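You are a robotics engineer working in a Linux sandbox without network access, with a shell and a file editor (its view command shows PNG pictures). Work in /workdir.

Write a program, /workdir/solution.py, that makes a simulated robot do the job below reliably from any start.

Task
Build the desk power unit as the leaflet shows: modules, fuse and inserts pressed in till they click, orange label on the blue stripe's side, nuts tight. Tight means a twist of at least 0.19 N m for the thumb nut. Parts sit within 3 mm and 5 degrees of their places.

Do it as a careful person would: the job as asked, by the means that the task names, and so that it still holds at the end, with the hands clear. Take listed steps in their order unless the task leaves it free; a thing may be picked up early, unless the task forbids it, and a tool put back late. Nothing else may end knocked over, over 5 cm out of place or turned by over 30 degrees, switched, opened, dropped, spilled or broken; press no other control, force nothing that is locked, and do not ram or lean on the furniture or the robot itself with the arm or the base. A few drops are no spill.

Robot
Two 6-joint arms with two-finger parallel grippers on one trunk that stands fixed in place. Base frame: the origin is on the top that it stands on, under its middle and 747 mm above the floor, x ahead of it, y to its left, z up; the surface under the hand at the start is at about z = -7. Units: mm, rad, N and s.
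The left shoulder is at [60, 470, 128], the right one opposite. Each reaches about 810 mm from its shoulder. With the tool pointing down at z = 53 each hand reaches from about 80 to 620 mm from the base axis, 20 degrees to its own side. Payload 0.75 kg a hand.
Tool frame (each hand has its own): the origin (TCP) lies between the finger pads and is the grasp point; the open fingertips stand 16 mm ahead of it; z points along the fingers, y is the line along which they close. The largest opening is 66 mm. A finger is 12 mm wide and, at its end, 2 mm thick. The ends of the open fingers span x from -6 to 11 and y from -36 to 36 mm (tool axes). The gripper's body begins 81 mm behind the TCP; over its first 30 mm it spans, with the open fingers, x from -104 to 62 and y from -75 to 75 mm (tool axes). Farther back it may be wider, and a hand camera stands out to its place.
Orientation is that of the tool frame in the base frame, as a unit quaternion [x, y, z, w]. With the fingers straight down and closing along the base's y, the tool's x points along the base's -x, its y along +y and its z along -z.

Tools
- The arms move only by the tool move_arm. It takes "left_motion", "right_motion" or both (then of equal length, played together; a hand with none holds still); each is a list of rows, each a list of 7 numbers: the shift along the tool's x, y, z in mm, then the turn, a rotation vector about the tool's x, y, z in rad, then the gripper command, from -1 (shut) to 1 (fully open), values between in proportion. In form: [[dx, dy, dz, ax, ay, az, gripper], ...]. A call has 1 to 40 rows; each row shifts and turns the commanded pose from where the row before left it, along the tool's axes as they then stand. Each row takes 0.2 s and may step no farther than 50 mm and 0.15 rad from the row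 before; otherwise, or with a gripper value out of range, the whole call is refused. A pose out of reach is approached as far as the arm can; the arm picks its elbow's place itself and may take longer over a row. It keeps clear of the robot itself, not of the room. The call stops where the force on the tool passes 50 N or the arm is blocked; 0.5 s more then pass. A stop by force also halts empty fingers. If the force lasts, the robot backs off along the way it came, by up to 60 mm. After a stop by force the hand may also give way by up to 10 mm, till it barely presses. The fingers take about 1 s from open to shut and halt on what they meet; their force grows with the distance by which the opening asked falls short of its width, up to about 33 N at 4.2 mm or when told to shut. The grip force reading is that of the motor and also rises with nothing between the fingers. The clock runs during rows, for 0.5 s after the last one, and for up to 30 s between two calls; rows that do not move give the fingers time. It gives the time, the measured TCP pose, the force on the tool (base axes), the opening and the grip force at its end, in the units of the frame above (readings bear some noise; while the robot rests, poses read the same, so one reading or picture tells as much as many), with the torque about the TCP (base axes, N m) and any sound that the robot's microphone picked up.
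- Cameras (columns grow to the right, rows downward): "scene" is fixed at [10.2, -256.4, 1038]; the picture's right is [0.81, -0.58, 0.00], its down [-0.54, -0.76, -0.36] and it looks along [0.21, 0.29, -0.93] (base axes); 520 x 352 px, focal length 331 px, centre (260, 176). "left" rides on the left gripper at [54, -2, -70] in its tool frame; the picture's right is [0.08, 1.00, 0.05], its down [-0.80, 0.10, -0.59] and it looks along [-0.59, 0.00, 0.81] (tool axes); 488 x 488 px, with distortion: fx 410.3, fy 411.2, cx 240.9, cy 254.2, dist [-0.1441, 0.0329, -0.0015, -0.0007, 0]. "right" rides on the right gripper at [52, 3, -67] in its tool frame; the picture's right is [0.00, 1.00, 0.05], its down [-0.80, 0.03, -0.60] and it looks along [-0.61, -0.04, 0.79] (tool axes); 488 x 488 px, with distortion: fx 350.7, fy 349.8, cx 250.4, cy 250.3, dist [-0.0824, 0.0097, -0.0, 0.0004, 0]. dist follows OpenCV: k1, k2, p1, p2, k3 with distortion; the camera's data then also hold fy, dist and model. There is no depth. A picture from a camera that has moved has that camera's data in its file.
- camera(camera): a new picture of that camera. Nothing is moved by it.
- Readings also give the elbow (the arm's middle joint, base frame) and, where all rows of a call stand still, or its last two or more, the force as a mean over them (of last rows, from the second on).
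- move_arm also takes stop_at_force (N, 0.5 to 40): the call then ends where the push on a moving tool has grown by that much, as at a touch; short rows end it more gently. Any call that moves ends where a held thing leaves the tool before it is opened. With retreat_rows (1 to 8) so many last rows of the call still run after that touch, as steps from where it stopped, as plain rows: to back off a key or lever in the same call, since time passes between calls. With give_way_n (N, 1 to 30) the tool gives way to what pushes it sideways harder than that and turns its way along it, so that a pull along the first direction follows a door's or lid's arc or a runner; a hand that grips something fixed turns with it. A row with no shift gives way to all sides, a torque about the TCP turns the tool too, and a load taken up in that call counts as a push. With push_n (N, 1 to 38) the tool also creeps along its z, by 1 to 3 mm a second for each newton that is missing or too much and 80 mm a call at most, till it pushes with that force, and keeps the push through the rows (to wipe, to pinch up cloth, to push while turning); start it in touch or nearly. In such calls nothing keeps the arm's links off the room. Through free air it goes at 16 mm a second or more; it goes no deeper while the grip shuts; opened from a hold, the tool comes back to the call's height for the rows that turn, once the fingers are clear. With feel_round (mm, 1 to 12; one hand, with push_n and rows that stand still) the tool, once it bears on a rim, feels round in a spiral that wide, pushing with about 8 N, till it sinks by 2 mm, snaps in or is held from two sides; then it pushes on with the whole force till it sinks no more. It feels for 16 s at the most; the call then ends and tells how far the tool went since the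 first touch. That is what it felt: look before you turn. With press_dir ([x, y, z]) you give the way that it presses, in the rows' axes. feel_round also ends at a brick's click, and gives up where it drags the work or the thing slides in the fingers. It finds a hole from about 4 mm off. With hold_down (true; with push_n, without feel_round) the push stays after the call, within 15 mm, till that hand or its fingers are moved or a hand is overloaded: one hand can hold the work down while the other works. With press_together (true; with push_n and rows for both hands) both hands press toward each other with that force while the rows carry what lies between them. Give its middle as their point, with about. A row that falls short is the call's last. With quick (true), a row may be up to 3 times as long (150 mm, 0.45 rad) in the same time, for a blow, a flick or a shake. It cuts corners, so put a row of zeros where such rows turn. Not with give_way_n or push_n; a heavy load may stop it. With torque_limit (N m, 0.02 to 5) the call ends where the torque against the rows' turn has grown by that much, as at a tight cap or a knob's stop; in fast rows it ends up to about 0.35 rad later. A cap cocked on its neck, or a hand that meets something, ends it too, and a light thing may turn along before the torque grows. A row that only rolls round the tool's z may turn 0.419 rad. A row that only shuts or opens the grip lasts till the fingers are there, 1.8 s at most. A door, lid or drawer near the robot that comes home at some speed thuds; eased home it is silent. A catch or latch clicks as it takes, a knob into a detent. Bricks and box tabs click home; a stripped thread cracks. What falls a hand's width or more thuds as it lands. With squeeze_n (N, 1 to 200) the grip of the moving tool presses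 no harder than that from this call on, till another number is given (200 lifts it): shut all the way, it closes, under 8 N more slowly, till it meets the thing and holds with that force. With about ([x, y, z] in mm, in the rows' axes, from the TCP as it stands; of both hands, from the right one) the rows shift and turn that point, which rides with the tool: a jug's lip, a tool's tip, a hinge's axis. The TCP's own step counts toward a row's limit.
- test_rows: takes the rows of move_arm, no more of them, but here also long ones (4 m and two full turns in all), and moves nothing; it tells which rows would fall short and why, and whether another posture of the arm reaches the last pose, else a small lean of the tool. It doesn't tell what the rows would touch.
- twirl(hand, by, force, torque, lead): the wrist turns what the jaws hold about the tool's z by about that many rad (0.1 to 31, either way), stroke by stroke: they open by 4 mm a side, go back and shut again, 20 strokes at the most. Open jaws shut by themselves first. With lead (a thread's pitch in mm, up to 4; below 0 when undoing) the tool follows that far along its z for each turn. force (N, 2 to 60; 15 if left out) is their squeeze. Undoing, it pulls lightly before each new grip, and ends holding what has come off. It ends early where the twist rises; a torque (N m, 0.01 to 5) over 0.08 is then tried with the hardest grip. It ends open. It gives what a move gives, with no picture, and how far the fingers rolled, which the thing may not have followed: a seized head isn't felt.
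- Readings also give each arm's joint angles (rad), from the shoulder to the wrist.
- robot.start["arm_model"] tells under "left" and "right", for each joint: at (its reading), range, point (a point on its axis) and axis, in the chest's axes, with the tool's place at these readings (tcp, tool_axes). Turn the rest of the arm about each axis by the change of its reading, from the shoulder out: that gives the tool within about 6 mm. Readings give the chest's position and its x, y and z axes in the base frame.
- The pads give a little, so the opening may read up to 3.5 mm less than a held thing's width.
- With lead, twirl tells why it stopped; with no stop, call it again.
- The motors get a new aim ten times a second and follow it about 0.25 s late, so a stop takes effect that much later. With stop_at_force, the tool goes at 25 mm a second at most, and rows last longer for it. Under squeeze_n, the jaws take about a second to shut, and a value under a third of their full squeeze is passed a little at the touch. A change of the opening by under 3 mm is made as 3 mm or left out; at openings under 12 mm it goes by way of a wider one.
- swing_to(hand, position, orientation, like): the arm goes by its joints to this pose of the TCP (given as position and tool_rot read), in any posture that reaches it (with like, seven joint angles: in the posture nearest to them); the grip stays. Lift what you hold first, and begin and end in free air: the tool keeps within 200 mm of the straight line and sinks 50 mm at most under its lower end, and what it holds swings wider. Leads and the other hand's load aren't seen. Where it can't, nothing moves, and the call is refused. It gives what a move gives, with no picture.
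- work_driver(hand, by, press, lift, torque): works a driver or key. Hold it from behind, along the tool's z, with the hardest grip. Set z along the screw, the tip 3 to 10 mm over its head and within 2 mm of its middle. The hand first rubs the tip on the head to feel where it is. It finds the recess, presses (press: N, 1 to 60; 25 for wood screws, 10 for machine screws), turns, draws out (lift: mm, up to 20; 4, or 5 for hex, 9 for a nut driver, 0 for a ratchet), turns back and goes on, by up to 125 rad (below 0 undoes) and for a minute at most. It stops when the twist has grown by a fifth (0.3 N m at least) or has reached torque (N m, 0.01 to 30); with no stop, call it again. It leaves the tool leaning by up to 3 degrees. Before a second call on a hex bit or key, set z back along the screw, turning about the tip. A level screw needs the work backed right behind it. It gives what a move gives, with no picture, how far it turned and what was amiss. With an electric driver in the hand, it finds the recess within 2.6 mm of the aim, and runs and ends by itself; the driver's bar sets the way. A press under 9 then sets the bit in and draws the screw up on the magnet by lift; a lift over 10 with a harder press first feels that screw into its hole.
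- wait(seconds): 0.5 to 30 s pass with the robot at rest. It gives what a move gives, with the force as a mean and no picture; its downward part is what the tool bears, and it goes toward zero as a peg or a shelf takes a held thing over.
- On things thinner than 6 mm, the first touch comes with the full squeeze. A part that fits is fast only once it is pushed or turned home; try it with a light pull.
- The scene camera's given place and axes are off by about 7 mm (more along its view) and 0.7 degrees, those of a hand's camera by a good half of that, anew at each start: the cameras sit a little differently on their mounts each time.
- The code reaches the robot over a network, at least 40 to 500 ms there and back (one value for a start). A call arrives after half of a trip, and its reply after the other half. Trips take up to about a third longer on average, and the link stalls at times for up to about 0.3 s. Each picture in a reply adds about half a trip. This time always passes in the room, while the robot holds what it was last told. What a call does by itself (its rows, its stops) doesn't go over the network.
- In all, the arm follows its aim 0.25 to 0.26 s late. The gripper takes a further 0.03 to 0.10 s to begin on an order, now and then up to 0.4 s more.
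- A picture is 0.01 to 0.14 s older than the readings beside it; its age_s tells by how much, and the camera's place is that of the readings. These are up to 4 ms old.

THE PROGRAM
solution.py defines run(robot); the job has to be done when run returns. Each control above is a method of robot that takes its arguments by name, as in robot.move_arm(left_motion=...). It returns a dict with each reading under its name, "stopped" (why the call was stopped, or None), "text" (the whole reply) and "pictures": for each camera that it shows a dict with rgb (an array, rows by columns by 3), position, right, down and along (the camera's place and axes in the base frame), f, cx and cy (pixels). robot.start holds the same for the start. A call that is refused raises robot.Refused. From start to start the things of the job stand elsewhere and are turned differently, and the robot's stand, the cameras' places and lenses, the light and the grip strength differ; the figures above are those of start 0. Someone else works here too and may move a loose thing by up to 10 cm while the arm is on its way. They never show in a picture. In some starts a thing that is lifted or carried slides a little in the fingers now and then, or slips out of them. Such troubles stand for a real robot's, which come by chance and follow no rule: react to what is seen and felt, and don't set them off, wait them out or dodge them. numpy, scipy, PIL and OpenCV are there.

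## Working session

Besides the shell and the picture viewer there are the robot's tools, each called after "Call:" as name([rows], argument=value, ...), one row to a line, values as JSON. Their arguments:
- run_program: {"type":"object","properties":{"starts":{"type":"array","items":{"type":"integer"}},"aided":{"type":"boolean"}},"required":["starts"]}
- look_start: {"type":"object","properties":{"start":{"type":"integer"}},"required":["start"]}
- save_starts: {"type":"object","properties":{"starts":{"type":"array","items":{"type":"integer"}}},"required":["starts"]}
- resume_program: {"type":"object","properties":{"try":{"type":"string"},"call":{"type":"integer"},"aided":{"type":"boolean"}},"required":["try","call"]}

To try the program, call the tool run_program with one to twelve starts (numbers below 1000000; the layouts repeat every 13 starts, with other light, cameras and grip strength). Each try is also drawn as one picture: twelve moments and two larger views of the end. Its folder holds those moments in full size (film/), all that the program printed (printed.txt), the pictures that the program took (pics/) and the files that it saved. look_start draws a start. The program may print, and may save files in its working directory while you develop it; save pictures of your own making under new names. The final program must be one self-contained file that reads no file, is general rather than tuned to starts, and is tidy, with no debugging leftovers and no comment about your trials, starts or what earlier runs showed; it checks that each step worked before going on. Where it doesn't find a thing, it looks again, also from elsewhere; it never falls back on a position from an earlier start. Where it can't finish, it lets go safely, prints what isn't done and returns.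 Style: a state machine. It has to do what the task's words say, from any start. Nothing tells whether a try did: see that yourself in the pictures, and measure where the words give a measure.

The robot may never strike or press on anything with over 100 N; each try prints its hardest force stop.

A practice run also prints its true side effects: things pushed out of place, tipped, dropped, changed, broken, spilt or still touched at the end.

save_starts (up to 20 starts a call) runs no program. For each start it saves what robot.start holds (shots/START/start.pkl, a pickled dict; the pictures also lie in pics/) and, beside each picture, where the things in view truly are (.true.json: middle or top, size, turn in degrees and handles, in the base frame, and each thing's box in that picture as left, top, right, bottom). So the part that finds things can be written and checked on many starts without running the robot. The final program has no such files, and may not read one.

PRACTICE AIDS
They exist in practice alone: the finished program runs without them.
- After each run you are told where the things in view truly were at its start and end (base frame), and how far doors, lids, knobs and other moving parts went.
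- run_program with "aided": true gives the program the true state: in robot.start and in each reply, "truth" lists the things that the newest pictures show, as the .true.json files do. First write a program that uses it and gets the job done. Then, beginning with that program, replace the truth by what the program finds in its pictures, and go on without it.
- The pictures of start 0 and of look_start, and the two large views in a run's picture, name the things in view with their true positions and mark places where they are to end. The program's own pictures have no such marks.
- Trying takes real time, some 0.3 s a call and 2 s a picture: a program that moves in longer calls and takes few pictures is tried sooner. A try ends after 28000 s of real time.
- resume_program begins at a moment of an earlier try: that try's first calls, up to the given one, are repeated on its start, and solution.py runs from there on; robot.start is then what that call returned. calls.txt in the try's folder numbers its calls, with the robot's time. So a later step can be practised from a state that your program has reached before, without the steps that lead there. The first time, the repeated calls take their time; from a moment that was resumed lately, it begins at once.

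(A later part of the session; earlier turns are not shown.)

```bash
cd /workdir && cat src/a_geometry.py src/b_shape.py src/c_parts.py
```

```text
"""Builds the desk power unit: six modules, two network inserts, the fuse carrier, the cover frame and two nuts.

Each thing is found by fitting the edges of its shape to the pictures. The same fits correct the arms' errors, so that
a held part is lined up with its seat by sight. The class Job at the end is the state machine that does the work.
"""

import collections
import functools
import itertools

import cv2
import numpy as np
from scipy.spatial import cKDTree
from scipy.spatial.transform import Rotation

# --------------------------------------------------------------------------------------
# Geometry: a pose is a 4 x 4 matrix, lengths are in mm and angles in rad.
# --------------------------------------------------------------------------------------

DEG = np.pi / 180
X, Y, Z = np.eye(3)


def shift(x=0.0, y=0.0, z=0.0):
    pose = np.eye(4)
    pose[:3, 3] = x, y, z
    return pose


def turn(vector):
    pose = np.eye(4)
    pose[:3, :3] = cv2.Rodrigues(np.asarray(vector, float))[0]
    return pose


def grow(scale):
    return np.diag([scale, scale, scale, 1.0])


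def nudge(v):
    """The pose given by a shift and a rotation vector."""
    pose = turn(v[3:6])
    pose[:3, 3] = v[:3]
    return pose


def rotvec(pose):
    return Rotation.from_matrix(pose[:3, :3]).as_rotvec()


def unnudge(pose):
    return np.r_[pose[:3, 3], rotvec(pose)]


def inv(pose):
    return np.linalg.inv(pose)


def apply(pose, points):
    return np.asarray(points, float) @ pose[:3, :3].T + pose[:3, 3]


def place(pose):
    return pose[:3, 3].copy()


def upright(point, yaw):
    return shift(*point) @ turn(Z * yaw)


def bearing(v):
    return float(np.arctan2(v[1], v[0]))


def yaw_of(pose):
    return bearing(pose[:3, 0])


def norm(v):
    return np.linalg.norm(v, axis=-1)


def unit(v):
    return v / np.maximum(norm(v), 1e-9)[..., None]


def ramp(value, zero, one):
    return np.clip((value - zero) / (one - zero), 0, 1)


def lattice(*axes):
    """All points with these coordinates; the first one runs along the first index."""
    return np.stack(np.meshgrid(*axes, indexing="ij"), -1)


def jacobian(function, x, step=1e-5):
    """The function's value at x and its slopes there."""
    value = function(x)
    return value, np.stack([(function(x + d) - value) / step for d in np.eye(len(x)) * step], -1)


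def sized(pose, scale):
    """The pose with its shift scaled."""
    return grow(scale) @ pose @ grow(1 / scale)
# --------------------------------------------------------------------------------------
# Shapes: the edges that a thing shows, and the solids that hide what is behind it.
# --------------------------------------------------------------------------------------


class Shape:
    """Edges are rows of start, end, the normals of the two faces, and which side is darker."""

    def __init__(self):
        self.edges = np.zeros((0, 13))
        self.boxes = []
        self.drums = []
        self.spots = []

    def paint(self, colour, *points, tipped=False):
        """Notes the colour at these points; with tipped, it counts only while the shape's top is turned away."""
        self.spots += [(np.array(point, float), colour, tipped) for point in points]
        return self

    def edge(self, a, b, face=(0, 0, 0), other=(0, 0, 0), dark=0):
        self.edges = np.vstack([self.edges, [*a, *b, *face, *other, dark]])
        return self

    def outline(self, corners, face=Z, dark=0):
        """A figure on a face; dark is 1 where its inside is darker and -1 where lighter."""
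        for a, b in zip(corners, np.roll(corners, -1, 0)):
            self.edge(a, b, face, face, dark)
        return self

    def rectangle(self, x, y, z, width, depth, dark=0):
        signs = (-1, -1), (1, -1), (1, 1), (-1, 1)
        return self.outline([(x + i * width / 2, y + j * depth / 2, z) for i, j in signs], Z, dark)

    def circle(self, x, y, z, radius, dark=0):
        return self.outline(ring(16) * radius * 1.013 + (x, y, z), Z, dark)

    def box(self, x, y, width, depth, foot, top, seen=True, solid=True):
        middle = np.array([x, y, (foot + top) / 2])
        half = np.array([width, depth, top - foot]) / 2
        if solid:
            self.boxes.append((middle - half, middle + half))
        for (a, b, c), i, j in itertools.product(((X, Y, Z), (Y, Z, X), (Z, X, Y)), (-1, 1), (-1, 1)):
            if seen:
                corner = middle + (i * b + j * c) * half
                self.edge(corner - a * half, corner + a * half, i * b, j * c)
        return self

    def drum(self, x, y, radius, foot, top, rims=True, rounded=False):
        """A rounded upper rim shows only where it is the outline."""
        self.drums.append((x, y, radius, foot, top))
        spokes = ring(24) * radius * 1.009
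        for a, b in zip(spokes, np.roll(spokes, -1, 0)) if rims else ():
            out = unit(a + b)
            self.edge(a + (x, y, foot), b + (x, y, foot), -Z, out)
            self.edge(a + (x, y, top), b + (x, y, top), *((0.5 * out - Z, -out) if rounded else (Z, out)))
        return self

    def joined(self, other, at):
        """This shape with another one set on it."""
        both = Shape()
        both.edges = np.vstack([self.edges, other.edges + np.r_[at, at, np.zeros(7)]])
        both.boxes = self.boxes + [(low + at, high + at) for low, high in other.boxes]
        both.drums = self.drums + [np.add(drum, (at[0], at[1], 0, at[2], at[2])) for drum in other.drums]
        both.spots = self.spots + [(point + at, colour, False) for point, colour, tipped in other.spots if not tipped]
        return both

    def cloud(self):
        """Points spread through the solids."""
        grids = [list(itertools.product(*(np.linspace(a, b, 2 + int((b - a) / 14)) for a, b in zip(low, high))))
                 for low, high in self.boxes]
        rims = [ring(8) * radius + (x, y, z) for x, y, radius, *ends in self.drums for z in ends]
        return np.unique(np.vstack(grids + rims), axis=0)

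    def edges_from(self, eye):
        """All edges, with the drums' sides as they show from the eye."""
        sides = []
        for x, y, radius, foot, top in self.drums:
            away = eye[:2] - (x, y)
            spread = np.arccos(min(1.0, radius / (norm(away) + 1e-9)))
            for angle in (bearing(away) - spread, bearing(away) + spread):
                at = x + radius * np.cos(angle), y + radius * np.sin(angle)
                sides.append([*at, foot, *at, top, *np.zeros(7)])
        return np.vstack([self.edges, *sides])

    def spots_from(self, eye):
        """The points and the colours of the spots that face the eye."""
        spots = [(point, colour) for point, colour, tipped in self.spots if not tipped or unit(eye)[2] < 0.5]
        points = np.array([point for point, _ in spots]).reshape(-1, 3)
        facing = ~self.hides(eye, points + unit(eye - points), 0.45)
        return points[facing], np.array([colour for _, colour in spots])[facing]

    def hides(self, eye, points, margin):
        """Which points lie behind the solids, these being swollen by the margin."""
        ray = points - eye + 1e-9
        hidden = np.zeros(len(points), bool)
        for low, high in self.boxes:
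            a, b = (low - margin - eye) / ray, (high + margin - eye) / ray
            hidden |= np.maximum(np.minimum(a, b).max(1), 0) < np.minimum(np.maximum(a, b).min(1), 1)
        for x, y, radius, foot, top in self.drums:
            off, flat = eye[:2] - (x, y), ray[:, :2]
            square = (flat ** 2).sum(1)
            nearest = -(flat @ off) / square
            half = np.sqrt(np.maximum(nearest ** 2 - (off @ off - (radius + margin) ** 2) / square, 0))
            a, b = (foot - margin - eye[2]) / ray[:, 2], (top + margin - eye[2]) / ray[:, 2]
            enter = np.maximum(np.maximum(np.minimum(a, b), nearest - half), 0)
            hidden |= enter < np.minimum(np.minimum(np.maximum(a, b), nearest + half), 1)
        return hidden


def ring(count):
    angles = np.arange(count) * 2 * np.pi / count
    return np.stack([np.cos(angles), np.sin(angles), 0 * angles], 1)
# --------------------------------------------------------------------------------------
# The parts at their nominal size. A part's frame lies under its middle; once it is built in, its x runs
# along the trough, away from the cable gland, and the blue stripe is on the side of its -y.
# --------------------------------------------------------------------------------------

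RIM, PITCH, STUD_X, STUD_TOP = 36.46, 45.29, 153.2, 61.2
FEET, PLATE_FOOT, PLATE_TOP, FRAME_TOP = 2.8, 29.4, 42.2, 11.8


def corners(x, y, z):
    return [(i * x, j * y, z) for i in (-1, 1) for j in (-1, 1)]


def trough_shape():
    shape = Shape().box(0, 0, 338, 56.45, 0, RIM).box(-173.3, 0, 8.6, 30.8, 7.6, 29)
    for bay in range(6):
        shape.rectangle((bay - 2.5) * PITCH, 0, RIM, 40.2, 36.2)
    for x in (-STUD_X, STUD_X):
        shape.drum(x, 0, 3, RIM, STUD_TOP, rims=False).box(x, 0, 8, 8, -FEET, 0, seen=False)
    stripe = [(x, -28.23, z) for x, z in ((-165.5, 4.2), (165.5, 4.2), (165.5, 9.5), (-165.5, 9.5))]
    shape.outline(stripe, -Y, 1).paint("metal", *corners(150, 17, RIM), *corners(45, 23, RIM))
    return shape.paint("dark", (-173.5, -8, 29), (-173.5, 8, 29), (-177.7, 0, 18))


def module_shape(colour):
    shape = Shape().box(0, 0, 44.1, 44.1, PLATE_FOOT, PLATE_TOP).box(0, 0, 39.6, 35.8, 1, PLATE_FOOT)
    shape.paint(colour, *(ring(4) * 22.05 + Z * 36), *corners(10, 20.5, PLATE_FOOT), tipped=True)
    shape.paint("grey", *(ring(4) * (19.8, 17.9, 0) + Z * 12), tipped=True)
    return shape.paint(colour, *corners(20, 18, PLATE_TOP))


def switch_shape():
    rocker = [(-8.95, -13.8, 46.7), (8.95, -13.8, 46.7), (8.95, 13.8, 44.1), (-8.95, 13.8, 44.1)]
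    return module_shape("dark").outline(rocker).paint("red", *corners(3, 8, PLATE_TOP))


def fuse_module_shape():
    shape = module_shape("grey").rectangle(0, 0, PLATE_TOP, 8.3, 8.3, 1)
    return shape.paint("dark", *corners(1, 1, PLATE_TOP)).paint("grey", *corners(10, 10, PLATE_TOP))


def socket_shape():
    shape = module_shape("white").circle(0, 0, PLATE_TOP, 18.9).paint("white", (0, 7, 40.4), (0, -7, 40.4))
    shape.boxes[0][1][2] = 40.3
    for x in (-9.44, 9.44):
        shape.circle(x, 0, 40.4, 2.57, 1).paint("dark", (x, 0, 40.4))
    return shape


def data_shape():
    shape = module_shape("white").rectangle(0, -15.66, PLATE_TOP, 37.6, 8, 1)
    for x in (-10.68, 10.68):
        shape.rectangle(x, 3.19, PLATE_TOP, 14.76, 16.41, 1)
        shape.paint("dark", (x, 3.19, PLATE_TOP)).paint("orange", (x, -15.66, PLATE_TOP))
    return shape


def charger_shape():
    shape = module_shape("dark").paint("blue", *corners(3.5, 8.97, PLATE_TOP)).paint("dark", (0, 0, PLATE_TOP))
    return shape.rectangle(0, 8.97, PLATE_TOP, 15.25, 7.83, -1).rectangle(0, -8.97, PLATE_TOP, 15.25, 7.83, -1)


def insert_shape():
    shape = Shape().box(0, 0, 16.93, 18.43, 18.1, 29.4).box(0, 0, 14.03, 15.93, 1.25, 18.1)
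    shape.rectangle(0, -0.41, 29.4, 11.23, 6.58).rectangle(0, 4.41, 29.4, 3.76, 2.95, 1)
    shape.paint("dark", (-0.5, 4.41, 29.4), (0.5, 4.41, 29.4))
    return shape.paint("blue", *corners(6, 6, 29.4), *(ring(4) * (8.5, 9.3, 0) + Z * 23),
                       *(ring(4) * (7.1, 8, 0) + Z * 5), *(ring(4) * (7.1, 8, 0) + Z * 12))


def carrier_shape():
    shape = Shape().drum(0, 0, 8.1, 18.1, 29.5, rounded=True)
    shape.drum(0, 0, 3.7, 12.5, 18.1, rims=False).drum(0, 0, 2.8, 0, 12.5, rims=False)
    return shape.paint("red", *(ring(12) * 8.15 + Z * 24), *corners(3, 3, 29.5))


def frame_shape():
    shape = Shape().box(0, 0, 338, 56.4, 0, FRAME_TOP, solid=False).rectangle(0, 0, FRAME_TOP, 272.7, 45.8)
    for side in (-1, 1):
        shape.box(side * 152.7, 0, 32.6, 56.4, 0, FRAME_TOP, seen=False)
        shape.box(0, side * 25.55, 338, 5.3, 0, FRAME_TOP, seen=False).circle(side * STUD_X, 0, FRAME_TOP, 3.33)
    return shape.paint("dark", *corners(150, 16, FRAME_TOP), *corners(50, 25.5, FRAME_TOP))


def nut_shape():
    shape = Shape().drum(0, 0, 12.8, 4.1, 13.7).drum(0, 0, 7, 0, 4.1, rims=False).circle(0, 0, 13.7, 3.2)
    return shape.paint("metal", *corners(6, 6, 13.7)).paint("dark", (0, 0, 13.7), (0, 0, 13.7))


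def finger_shape(gap):
    shape = Shape()
    for side in (-1, 1):
        outline = np.array([(-18.47, 4.61, -30), (-1.94, 0, 15.64), (8.06, 0, 15.64), (8.06, 1.62, 15.64),
                            (13.14, 13.03, -10)])
        outline = (outline + Y * (gap / 2 - 0.1)) * (1, side, 1)
        for a, b in zip(outline, outline[1:]):
            shape.edge(a, b, dark=-side)
    return shape


def holder_shape():
    return Shape().box(0, 0, 43, 118, 0, 16).paint("orange", *corners(15, 50, 16), *corners(21.5, 45, 8))


def leaflet_shape():
    shape = Shape().box(0, 0, 1, 425, 3, 309).box(0, 0, 0.1, 1, 0, 3, seen=False)
    return shape.paint("white", *((0.5, y, z) for y in (-190, -50, 90, 195) for z in (20, 110)))


class Kind:
    """It looks the same after a turn by period, and much the same after one by step. It is gripped at the height
    of its head, and rests on the table at one of its leans, the usual one coming first."""

    def __init__(self, name, shape, period, step, head=0, leans=(0,)):
        self.name, self.shape, self.head, self.leans = name, shape, head, leans
        self.period, self.step = period * DEG, step
        self.top, (_, self.width, self.length) = shape.cloud[:, 2].max(), np.sort(np.ptp(shape.cloud, axis=0))

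    def alike(self, lean, spin):
        """The leans and spins in which it looks much the same as in these."""
        step = min(self.step, 90) if lean > 45 and self.length < 60 else self.step
        leans = {lean, *(other for other in self.leans if abs(other - lean) < 20)}
        return [(other, (spin + more) % 360) for other in leans for more in range(0, round(self.period / DEG), step)]

    @functools.lru_cache(None)
    def face(self, lean, spin=0):
        """Its pose over a point of the table when it is spun about its z and then tipped over."""
        pose = turn(Y * -lean * DEG) @ turn(Z * spin * DEG) @ shift(z=-self.top / 2)
        return shift(z=-apply(pose, self.shape.cloud)[:, 2].min()) @ pose


TROUGH = Kind("socket trough", trough_shape(), 360, 180)
FRAME = Kind("cover frame", frame_shape(), 180, 180, 7)
SWITCH = Kind("switch module", switch_shape(), 360, 180, 37, (0, 84, 180))
FUSE_MODULE = Kind("fuse module", fuse_module_shape(), 180, 90, 37, (0, 84, 180))
SOCKET = Kind("socket module", socket_shape(), 180, 180, 37, (0, 84, 180))
DATA = Kind("data module", data_shape(), 360, 360, 37, (0, 84, 180))
CHARGER = Kind("charger module", charger_shape(), 180, 180, 37, (0, 84, 180))
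INSERT = Kind("network insert", insert_shape(), 360, 90, 24, (85, 0, 180))
CARRIER = Kind("fuse carrier", carrier_shape(), 30, 30, 24.4, (91, 76, 180))
NUT = Kind("thumb nut", nut_shape(), 30, 30, 9, (0, 90, 180))
HOLDER = Kind("parts holder", holder_shape(), 180, 180, leans=(0, 90))
LEAFLET = Kind("leaflet", leaflet_shape(), 180, 180, leans=(30,))
```

```bash
cd /workdir && cat src/d_picture.py src/e_arm.py
```

```text
# --------------------------------------------------------------------------------------
# Pictures, and fitting shapes to the edges in them.
# --------------------------------------------------------------------------------------


def sample(image, pixels):
    grid = pixels.astype(np.float32).reshape(len(pixels), -1, 2)
    found = cv2.remap(image, grid, None, cv2.INTER_LINEAR, borderMode=cv2.BORDER_REPLICATE)
    return found.reshape(pixels.shape[:-1] + image.shape[2:])


def edge_maps(rgb, seen):
    """At half size, how much of a sharp edge is near each pixel, for each of eight directions."""
    smooth, third = cv2.GaussianBlur(rgb, (0, 0), 0.9), np.full((1, 3), 1 / 3)
    du, dv = (cv2.Sobel(smooth, -1, *order, scale=0.25) for order in ((1, 0), (0, 1)))
    uu, uv, vv, grey = (cv2.transform(image, third) for image in (du * du, du * dv, dv * dv, smooth))
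    ridge = cv2.morphologyEx(np.sqrt(uu + vv), cv2.MORPH_TOPHAT, np.ones((7, 7), np.uint8))
    contrast = (ridge / (grey + 60)) ** 2
    strength = contrast / (contrast + 0.03 ** 2) * seen
    angle = (cv2.phase(uu - vv, 2 * uv, angleInDegrees=True) / 2).astype(np.uint8)
    maps = []
    for direction in np.arange(8) * np.pi / 8:
        alike = (np.cos(np.arange(256) * DEG - direction) ** 12).astype(np.float32)
        near = cv2.dilate(strength * cv2.LUT(angle, alike.round(3)), np.ones((3, 3), np.uint8))
        maps.append(cv2.pyrDown(near))
    return np.array(maps)


def tints(rgb, table):
    """How well these colours deserve each name, from 0 to 1, judged against the table's colour."""
    shades = np.moveaxis((rgb + 10) / (table + 10), -1, 0)
    red, green, blue = np.log(shades)
    yellow = (shades[1] - shades[2]) / np.maximum(shades[0] - shades[2], 0.01)
    light, plain = (red + green + blue) / 3, ramp(abs(red - green) + abs(red - blue), 0.9, 0.55)
    return {"red": ramp(red - green, 0.3, 0.7) * ramp(yellow, 0.4, 0.24),
            "orange": ramp(red - blue, 0.4, 0.9) * ramp(yellow, 0.12, 0.28),
            "blue": ramp(blue - red, 0.25, 0.6),
            "dark": ramp(light, -0.15, -0.55) * plain,
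            "grey": ramp(light, -0.9, -0.5) * ramp(light, 0.5, 0.1) * plain,
            "metal": ramp(light, -1.1, -0.6) * plain,
            "white": ramp(light, -0.05, 0.2) * plain}


class Picture:
    """eye(x) is the map from the base frame into the camera's; it depends on these slots of the belief x."""

    def __init__(self, data, eye=None, slots=None):
        self.eye, self.slots = eye, slots
        self.rgb = np.asarray(data["rgb"], np.float32)
        self.size = np.array(self.rgb.shape[1::-1])
        self.focal = np.array([data["f"], data.get("fy", data["f"])])
        self.centre = np.array([data["cx"], data["cy"]]) - 0.5
        self.lens = np.asarray(data.get("dist", np.zeros(5)), float)
        self.pose = np.eye(4)
        axes = np.column_stack([data["right"], data["down"], data["along"]])
        self.pose[:3, :3] = Rotation.from_matrix(axes).as_matrix()
        self.pose[:3, 3] = data["position"]
        self.covered = np.zeros(self.rgb.shape[:2], np.uint8)

    def project(self, points):
        """Pixels of points in the camera's frame."""
        depth = np.maximum(points[..., 2], 1.0)
        x, y = points[..., 0] / depth, points[..., 1] / depth
        k1, k2, p1, p2, _ = self.lens
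        r = np.minimum(x * x + y * y, 2.0)
        k = 1 + k1 * r + k2 * r * r
        bent = x * k + 2 * p1 * x * y + p2 * (r + 2 * x * x), y * k + p1 * (r + 2 * y * y) + 2 * p2 * x * y
        return np.stack(bent, -1) * self.focal + self.centre

    def shows(self, points, border=4):
        pixels = self.project(points)
        inside = (points[..., 2] > 20) & ((pixels > border) & (pixels < self.size - 1 - border)).all(-1)
        at = np.clip(pixels, 0, self.size - 1).round().astype(int)
        return inside & (self.covered[at[..., 1], at[..., 0]] == 0)

    def edge_maps(self):
        return edge_maps(self.rgb, self.covered == 0)

    def table_colour(self):
        return np.median(self.rgb[::4, ::4][self.covered[::4, ::4] == 0], 0)


def in_sight(picture, points, view, screens):
    """Which points are in the picture and behind none of the screens, which are shapes with their views."""
    shown = picture.shows(apply(view, points))
    for other, other_view in screens:
        shown &= ~other.hides(place(inv(other_view)), apply(inv(other_view) @ view, points), 0.8)
    return shown


class Trace:
    """Points along the edges that a shape would show in a picture from a given view."""

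    def __init__(self, picture, shape, view, screens=(), spacing=6.0):
        eye = place(inv(view))
        edges = shape.edges_from(eye)
        a, b = edges[:, :3], edges[:, 3:6]
        length = norm(picture.project(apply(view, a)) - picture.project(apply(view, b)))
        counts = np.clip(length / spacing, 1, 90).astype(int)
        index = np.repeat(np.arange(len(edges)), counts)
        part = np.concatenate([(np.arange(n) + 0.75) / (n + 0.5) for n in counts])
        points = a[index] + (b - a)[index] * part[:, None]
        to_eye = unit(eye - points)
        first, second = (edges[index, 6:9] * to_eye).sum(1), (edges[index, 9:12] * to_eye).sum(1)
        keep = (np.maximum(first, second) >= 0) & ~shape.hides(eye, points, -0.15)
        self.whole = int(keep.sum())
        keep[keep] = in_sight(picture, points[keep], view, screens)
        self.picture, self.index, self.part, self.points = picture, index[keep], part[keep], points[keep]
        self.dark = edges[self.index, 12]
        self.pixels = picture.project(apply(view, self.points))
        ahead = picture.project(apply(view, self.points + 0.05 * unit(b - a)[self.index]))
        self.along = unit(ahead - self.pixels)
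        self.across = self.along[:, ::-1] * (-1, 1)
        self.share = np.minimum(length[self.index] / spacing, 1.0)
        self.offsets = self.strengths = np.zeros((0, 4))

    def search(self, reach):
        """Finds the four strongest steps in colour across the edge at each point."""
        if not len(self.points):
            return self
        steps = np.arange(-reach - 2, reach + 3.0)
        spread = self.along[:, None, None] * np.array([-2, -1, 0, 1, 2.0])[:, None] * self.share[:, None, None, None]
        grid = self.pixels[:, None, None] + self.across[:, None, None] * steps[:, None, None] + spread
        colours = sample(self.picture.rgb, grid).mean(2)
        change = colours[:, 2:] - colours[:, :-2]
        size = norm(change) / np.sqrt(3)
        before, here, after = size[:, :-2], size[:, 1:-1], size[:, 2:]
        peak = (here >= before) & (here > after) & (change[:, 1:-1].sum(2) * self.dark[:, None] >= 0)
        contrast = here / (colours[:, 2:-2].mean(2) + 60)
        strength = peak * contrast ** 2 / (contrast ** 2 + 0.04 ** 2)
        offset = steps[2:-2] + peak * 0.5 * (after - before) / np.maximum(2 * here - before - after, 1e-3)
        best = np.argsort(-strength, 1)[:, :4]
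        self.offsets, self.strengths = np.take_along_axis(offset, best, 1), np.take_along_axis(strength, best, 1)
        return self

    def slides(self, slopes, count):
        """The best few places for the pixels, which move by slopes times numbers of spread one."""
        drift = slopes.mean(0)
        half = int(np.clip(1.6 * norm(drift).max(), 3, 45))
        offsets = 2.0 * np.stack(np.meshgrid(*[np.arange(-half, half + 1)] * 2), -1)
        unlikely = (offsets @ inv(drift @ drift.T + 4 * np.eye(2)) * offsets).sum(2)
        forms, sizes, _ = np.linalg.svd((slopes - drift).reshape(-1, slopes.shape[2]), full_matrices=False)
        grids = [np.linspace(-2.4, 2.4, 2 * min(most, int(size / np.sqrt(len(slopes)))) + 3)[1:-1]
                 for size, most in zip(sizes, (4, 3, 1))]
        maps = np.pad(self.picture.edge_maps, ((0, 0), (half, half), (half, half)))
        directions = np.round(np.arctan2(self.across[:, 1], self.across[:, 0]) * 8 / np.pi).astype(int) % 8
        some = slice(None, None, 1 + len(slopes) // 120)
        found = []
        for amounts in itertools.product(*grids):
            pixels = self.pixels + (forms[:, :3] @ (sizes[:3] * amounts)).reshape(-1, 2)
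            cells = np.clip(np.round(pixels / 2), 0, self.picture.size // 2 - 1).astype(int)
            total = sum(share * maps[direction, v:v + 2 * half + 1, u:u + 2 * half + 1]
                        for (u, v), direction, share in zip(cells[some], directions[some], self.share[some]))
            score = total / self.share[some].sum() - 0.008 * (unlikely + np.square(amounts).sum())
            found.append((score.max(), pixels + offsets[np.unravel_index(score.argmax(), score.shape)]))
        return [pixels for _, pixels in sorted(found, key=lambda one: -one[0])[:count]]

    def moved(self, view):
        """How far the points go across their edges when seen from another view."""
        return ((self.picture.project(apply(view, self.points)) - self.pixels) * self.across).sum(1)

    def pull(self, moved, blur):
        """For each point, the way to the step that it likely belongs to, and the weight of that."""
        gaps = self.offsets - moved[:, None]
        odds = self.strengths * np.exp(-0.5 * (gaps / blur) ** 2)
        total = odds.sum(1) + 1e-12
        return (odds * gaps).sum(1) / total, self.share * total / (total + 0.15)

    def support(self, view, blur=1.0):
        gaps = self.offsets - self.moved(view)[:, None]
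        return (self.strengths * np.exp(-0.5 * (gaps / blur) ** 2)).max(1)


def colouring(picture, shape, view, screens):
    """How well the picture has the shape's colours in their places, from 0 to 1."""
    points, colours = shape.spots_from(place(inv(view)))
    shown = in_sight(picture, points, view, screens)
    if not shown.any():
        return 0.5
    found = tints(sample(picture.rgb, picture.project(apply(view, points[shown]))), picture.table_colour)
    return np.mean([found[colour][index] for index, colour in enumerate(colours[shown])])


class Fit:
    """Finds the numbers x, each of spread one, at which a shape seen from view(x) lies on the picture's edges."""

    def __init__(self, picture, shape, view, x, reach=6, screens=()):
        x = np.array(x, float)
        for reach in (reach, max(3, reach // 2), 3):
            trace = Trace(picture, shape, view(x), screens).search(reach)
            _, slopes = jacobian(lambda v: trace.moved(view(v)), x)
            step = np.zeros(len(x))
            for blur in np.geomspace(reach / 2, max(0.6, reach / 6), 6):
                wanted, weights = trace.pull(slopes @ step, blur)
                weights = weights / (0.5 + blur ** 2) / np.sqrt(1 + weights.sum() / 40)
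                self.information = slopes.T @ (weights[:, None] * slopes) + np.eye(len(x))
                step += np.linalg.solve(self.information, slopes.T @ (weights * wanted) - x - step)
            x += step
        self.x, self.view, self.trace, self.count = x, view(x), trace, trace.share.sum()
        self.quality = trace.support(self.view) @ trace.share / (self.count + 3)
        self.colouring = colouring(picture, shape, self.view, screens)
        self.merit = (self.quality - 0.3) * np.sqrt(self.count) - 0.03 * x @ x
        self.good = self.quality + 0.6 * min(self.colouring, 0.4) > 0.6

    def share_moved(self, before):
        """The share of the points that lay clearly elsewhere in an earlier view."""
        old, new = (self.trace.picture.project(apply(view, self.trace.points)) for view in (before, self.view))
        return (norm(new - old) > 1.5).sum() / max(len(old), 1)


def fit_anywhere(picture, shape, view, size, screens=()):
    """The best fit within the spread of the numbers, or None where too little of the shape would show."""
    trace = Trace(picture, shape, view(np.zeros(size)), screens)
    if len(trace.points) < 8:
        return None
    _, slopes = jacobian(lambda x: picture.project(apply(view(x), trace.points)), np.zeros(size))
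    flat = slopes.reshape(-1, size) / np.sqrt(len(slopes))
    undo = np.linalg.solve(flat.T @ flat + np.eye(size), flat.T) / np.sqrt(len(slopes))
    starts = [undo @ (pixels - trace.pixels).ravel() for pixels in trace.slides(slopes, 2)]
    return max((Fit(picture, shape, view, x, 6, screens) for x in [*starts, np.zeros(size)]), key=lambda fit: fit.merit)
# --------------------------------------------------------------------------------------
# What is known, and how well: one Kalman filter over the arms' errors and the things' places.
# --------------------------------------------------------------------------------------


class Trouble(Exception):
    """A step did not work out."""


class Belief:
    TABLE, SIZE = 0, 1

    def __init__(self):
        self.x = np.array([-7.0, 1.02])
        self.spread = np.diag([6.0, 0.04]) ** 2
        self.clicks = 0  # How many catches were heard to take in this step, less those heard to come undone.

    @property
    def table(self):
        return self.x[self.TABLE]

    @property
    def size(self):
        return self.x[self.SIZE]

    def add(self, doubts):
        slots = len(self.x) + np.arange(len(doubts))
        self.x, self.spread = np.pad(self.x, (0, len(slots))), np.pad(self.spread, (0, len(slots)))
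        self.loosen(slots, doubts)
        return slots

    def loosen(self, slots, doubts, keep=1.0):
        self.x[slots] *= keep
        self.spread[slots] *= keep
        self.spread[:, slots] *= keep
        self.spread[slots, slots] += np.square(doubts)

    def root(self, slots):
        """The matrix that turns numbers of spread one into changes of x, as far as these slots tell them."""
        own = np.linalg.cholesky(self.spread[np.ix_(slots, slots)] + 1e-12 * np.eye(len(slots)))
        return self.spread[:, slots] @ inv(own).T

    def adopt(self, fit):
        self.x = self.x + fit.root @ fit.x
        self.spread += fit.root @ (inv(fit.information) - np.eye(len(fit.x))) @ fit.root.T


# --------------------------------------------------------------------------------------
# The arms.
# --------------------------------------------------------------------------------------

DOWN = np.diag([-1.0, 1.0, -1.0, 1.0])
FULL_GAP = 66.0
PAD, TIP = np.array([3.0, 0.0, 10.5]), np.array([3.0, 0.0, 15.6])
DEAD_BAND = np.array([0.2, 1.25, 0.5, 0.25, 0.3, 0.25]) * DEG
STIFFNESS = np.array([43.0, 265.0, 227.0, 10.4, 37.0, 10.4])
JOINT_ERROR = np.array([1.0, 0.8, 1.0, 2.5, 2.5, 3.0]) * DEG
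JOINT_PLAY = np.array([0.25, 0.3, 0.4, 0.7, 0.7, 0.7]) * DEG
MOUNT_ERROR = np.array([2.2, 2.2, 4.4, 0.007, 0.007, 0.007])


class Arm:
    def __init__(self, robot, belief, name):
        self.robot, self.belief, self.name = robot, belief, name
        model = robot.start["arm_model"][name]
        _, shoulder, _, elbow, _, wrist, _ = np.array(model["point"], float)
        self.side = -np.sign(shoulder[1])
        self.shoulder = shoulder + robot.start["chest position"]
        self.upper, self.fore, self.hand = norm(np.diff([shoulder, elbow, wrist, model["tcp"]], axis=0))
        outward = turn(Z * self.side * model["at"][0])[:3, 0]
        self.bend = np.arctan2((elbow - shoulder) @ outward, (elbow - shoulder)[2]) - model["at"][1]
        self.low, self.high = np.delete(model["range"], 2, 0).T
        self.slots = belief.add(np.r_[JOINT_ERROR, JOINT_PLAY])
        self.way, self.angles = np.zeros(6), np.zeros(6)
        self.grip, self.load = 1.0, None
        self.park = shift(300, -self.side * 400, 240) @ DOWN
        self.read(robot.start)
        self.mount = self.find_mount(Picture(robot.start["pictures"][name]))

    def read(self, reply):
        self.reading = shift(*reply[self.name + "_position"])
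        self.reading[:3, :3] = Rotation.from_quat(reply[self.name + "_tool_rot"]).as_matrix()
        before, self.angles = self.angles, self.inverse(self.reading)
        keep = 0.985 * np.exp(-norm(self.angles - before))
        self.belief.loosen(self.slots[6:], JOINT_PLAY * np.sqrt(1 - keep ** 2), keep)
        self.gap = reply[self.name + "_finger_gap"]
        self.force = np.array(reply.get(self.name + "_mean force", reply[self.name + "_contact_force"]))
        self.torque = np.array(reply[self.name + "_ft_torque"])
        self.twist = -self.reading[:3, 2] @ self.torque
        self.reply = reply

    def find_mount(self, picture):
        """The tool's pose as the hand's camera sees it, taken from the outline of the fingers."""
        given, shape = inv(picture.pose) @ self.reading, finger_shape(self.gap)

        def view(x):
            return nudge(x * MOUNT_ERROR) @ given

        trace = Trace(picture, shape, given).search(40)
        _, slopes = jacobian(lambda x: trace.moved(view(x)), np.zeros(6))
        grid = np.array(list(itertools.product(np.linspace(-3.5, 3.5, 21), repeat=3)))
        gaps = trace.offsets - (grid @ slopes[:, :3].T)[:, :, None]
        best = (trace.strengths ** 2 * np.exp(-gaps ** 2 / 18)).max(2).sum(1).argmax()
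        return Fit(picture, shape, view, np.r_[grid[best], 0, 0, 0], 10).view

    def snap(self, keep=False):
        """A new picture of the hand's camera; one to keep for later gets a joint play of its own."""
        angles, slots = self.angles, np.r_[self.slots[:6], self.belief.add(JOINT_PLAY)] if keep else self.slots
        picture = Picture(self.ask("camera", camera=self.name)["pictures"][self.name],
                          lambda x: self.mount @ inv(self.forward(angles + x[slots[:6]] + x[slots[6:]])), slots)
        finger = np.array([(-30, 7.8, -62), (-18.5, 4.6, -30), (-2, 0, 15.7), (8, 0, 15.7), (8, 1.6, 15.7),
                           (13.1, 13, -10), (17, 22, -26), (24, 45, -40), (0, 45, -62)]) + Y * self.gap / 2
        for side in (-1, 1):
            outline = picture.project(apply(self.mount, finger * (1, side, 1)))
            cv2.fillPoly(picture.covered, [outline.round().astype(np.int32)], 1)
        picture.covered = cv2.dilate(picture.covered, np.ones((9, 9), np.uint8))
        return picture

    def forward(self, q):
        """The tool's pose at the joint angles q."""
        base = turn(Z * self.side * q[0])
        fore = base @ turn(Y * (q[1] + q[2]))
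        pose = fore @ turn(Z * self.side * q[3]) @ turn(Y * q[4]) @ turn(Z * self.side * q[5])
        upper = base[:3, 0] * np.sin(q[1] + self.bend) + Z * np.cos(q[1] + self.bend)
        pose[:3, 3] = self.shoulder + upper * self.upper + fore[:3, 2] * self.fore + pose[:3, 2] * self.hand
        return pose

    def inverse(self, pose):
        """The joint angles for a pose; the elbow comes out straight where it is out of reach."""
        wrist = pose[:3, 3] - pose[:3, 2] * self.hand - self.shoulder
        cosine = (wrist @ wrist - self.upper ** 2 - self.fore ** 2) / (2 * self.upper * self.fore)
        elbow = np.arccos(min(1.0, max(-1.0, cosine)))
        lean = np.arctan2(np.hypot(wrist[0], wrist[1]), wrist[2])
        lean -= np.arctan2(self.fore * np.sin(elbow), self.upper + self.fore * np.cos(elbow))
        rest = (turn(Z * bearing(wrist)) @ turn(Y * (lean + elbow))).T @ pose
        return np.array([self.side * bearing(wrist), lean - self.bend, elbow + self.bend,
                         self.side * bearing(rest[:, 2]), np.arccos(min(1.0, rest[2, 2])),
                         self.side * np.arctan2(rest[2, 1], -rest[2, 0])])

    def joints_at(self, x):
        return self.angles + x[self.slots[:6]] + x[self.slots[6:]]

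    def pose_at(self, x):
        return self.forward(self.joints_at(x))

    @property
    def joints(self):
        return self.joints_at(self.belief.x)

    @property
    def pose(self):
        return self.forward(self.joints)

    def slack(self, pose):
        """The least angle left to a joint's stop, a straight elbow or wrist, or an elbow out beyond the base."""
        q = self.inverse(pose)
        overhang = (26 - self.upper * np.sin(q[1])) * max(np.sin(q[0]), 0) + 40 * np.cos(q[0])
        return min((q - self.low).min(), (self.high - q).min(), q[2] - self.bend - 0.2, q[4] - 0.25, 1 - overhang / 100)

    def ask(self, control, **options):
        reply = getattr(self.robot, control)(**options)
        heard = str(reply.get("heard"))
        self.belief.clicks += heard.count("snap") + heard.count("click") - heard.count("pop")
        return reply

    def play(self, poses, **options):
        """Sends the steps between the poses as rows; tells whether all of them were run."""
        rows = [[*unnudge(inv(a) @ b).tolist(), self.grip] for a, b in zip(poses, poses[1:])]
        for first in range(0, len(rows), 40):
            self.read(self.ask("move_arm", **{self.name + "_motion": rows[first:first + 40]}, **options))
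            if "is now the measured one" in self.reply["text"]:
                self.way = np.zeros(6)
            if self.load and self.gap < 3:
                raise Trouble(f"the {self.load.kind.name} slipped out of the fingers")
            if self.reply["stopped"]:
                return False
        return True

    def follow(self, path, pace=40.0, rest=1, **options):
        """Leads the joints through the path, at so many mm a row, taking up friction where one turns back."""
        if not path:
            return True
        path = np.array([self.joints, *path]) + self.angles - self.joints
        aims = [path[0] + self.way * DEAD_BAND / 2]
        for a, b in zip(path, path[1:]):
            self.way = np.where(abs(b - a) > 0.02 * DEG, np.sign(b - a), self.way)
            aims += [q + self.way * DEAD_BAND / 2 for q in ((a, b) if len(aims) == 1 else (b,))]
        fine = np.vstack([np.linspace(a, b, 8, endpoint=False) for a, b in zip(aims, aims[1:])] + [aims[-1]])
        poses = [self.forward(q) for q in fine]
        steps = np.array([unnudge(inv(a) @ b) for a, b in zip(poses, poses[1:])])
        paces = np.where(np.arange(len(steps)) < 8, max(pace, 5.0), pace)
        effort = np.maximum(norm(steps[:, :3]) / paces, norm(steps[:, 3:]) / np.minimum(0.135, paces / 100))
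        effort = np.r_[0, np.cumsum(effort + 1e-9)]
        count = int(np.ceil(effort[-1]))
        marks = np.r_[0, np.arange(count) + 0.6, count - 0.12, count] * effort[-1] / count
        rows = np.column_stack([np.interp(marks, effort, column) for column in fine.T])
        return self.play([self.forward(q) for q in [*rows, *rows[-1:].repeat(rest, 0)]], **options)

    def line(self, start, end):
        """Joint angles along the straight way between two poses."""
        twist = rotvec(inv(start) @ end)
        count = int(max(norm(place(end) - place(start)) / 15, norm(twist) / 0.15) + 0.999)
        return [self.inverse(shift(*(place(end) - place(start)) * t) @ start @ turn(twist * t))
                for t in np.arange(1, count + 1) / count]

    def sweep(self, start, end):
        """Like line, but the tool turns the way round that the wrist allows."""
        first, last = self.inverse(start), self.inverse(end)
        count = 1 + int(max(norm(place(end) - place(start)) / 25, abs(last - first).max() / 0.25))
        path = []
        for t in np.arange(1, count + 1) / count:
            between = first + (last - first) * t
            pose = self.forward(between)
            pose[:3, 3] = place(start) + (place(end) - place(start)) * t
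            path.append(np.r_[self.inverse(pose)[:5], between[5]])
        return path

    def glide(self, pose, pace=20.0, **options):
        return self.follow(self.line(self.pose, pose), pace, **options)

    def settle(self, pose, point=PAD, within=0.4, tries=4, radius=35.0):
        """Brings a point of the tool onto its place by small steps, sparing the stiff joints a turn back."""
        def miss(q):
            now = self.forward(q)
            return np.r_[(apply(now, point) - apply(pose, point)) * (1, 1, 0.3),
                         rotvec(now @ inv(pose)) * (14, 14, radius)]

        for _ in range(tries):
            error, slopes = jacobian(miss, self.joints)
            if norm(error) < within:
                return True
            choices = []
            for used in itertools.product((0, 1), repeat=6):
                some = slopes * used
                step = -np.linalg.solve(some.T @ some + np.eye(6) * (0.1 / DEG) ** 2, some.T @ error)
                scatter = norm(some.T) * DEAD_BAND * np.where(step * self.way < 0, 0.2, 0.05)
                choices.append((norm(np.r_[error + some @ step, scatter]), step))
            step = min(choices, key=lambda choice: choice[0])[1]
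            self.follow([self.joints + step], pace=max(0.5, norm(slopes @ step) / 3), rest=0)
        return False

    def push_down(self, force):
        """Sets the joints' aims so far beyond them that the fingertips push harder by this force; gives that change."""
        _, levers = jacobian(lambda q: apply(self.forward(q), TIP) / 1000, self.joints)
        change = -force * levers[2] / STIFFNESS
        self.follow([self.joints + change], pace=3, rest=3)
        return change

    def wiggle(self, radius):
        """Leads the tool once round a small level circle."""
        offsets = [*ring(6) * radius, np.zeros(3)]
        self.follow([self.inverse(shift(*offset) @ self.pose) for offset in offsets], pace=1.5, rest=2)

    def roll(self, angle, pace=0.41, **options):
        return self.play([turn(Z * part) for part in np.linspace(0, angle, 2 + int(abs(angle) / pace))], **options)

    def roll_to(self, angle, **options):
        return self.roll(angle - self.side * self.angles[5], **options)

    def set_gap(self, gap, **options):
        before, self.grip = self.grip, float(np.clip((gap - 33.2) / 32.8, -1, 1))
        if abs(self.grip - before) > 0.01:
            self.play([self.reading] * 2, **options)
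```

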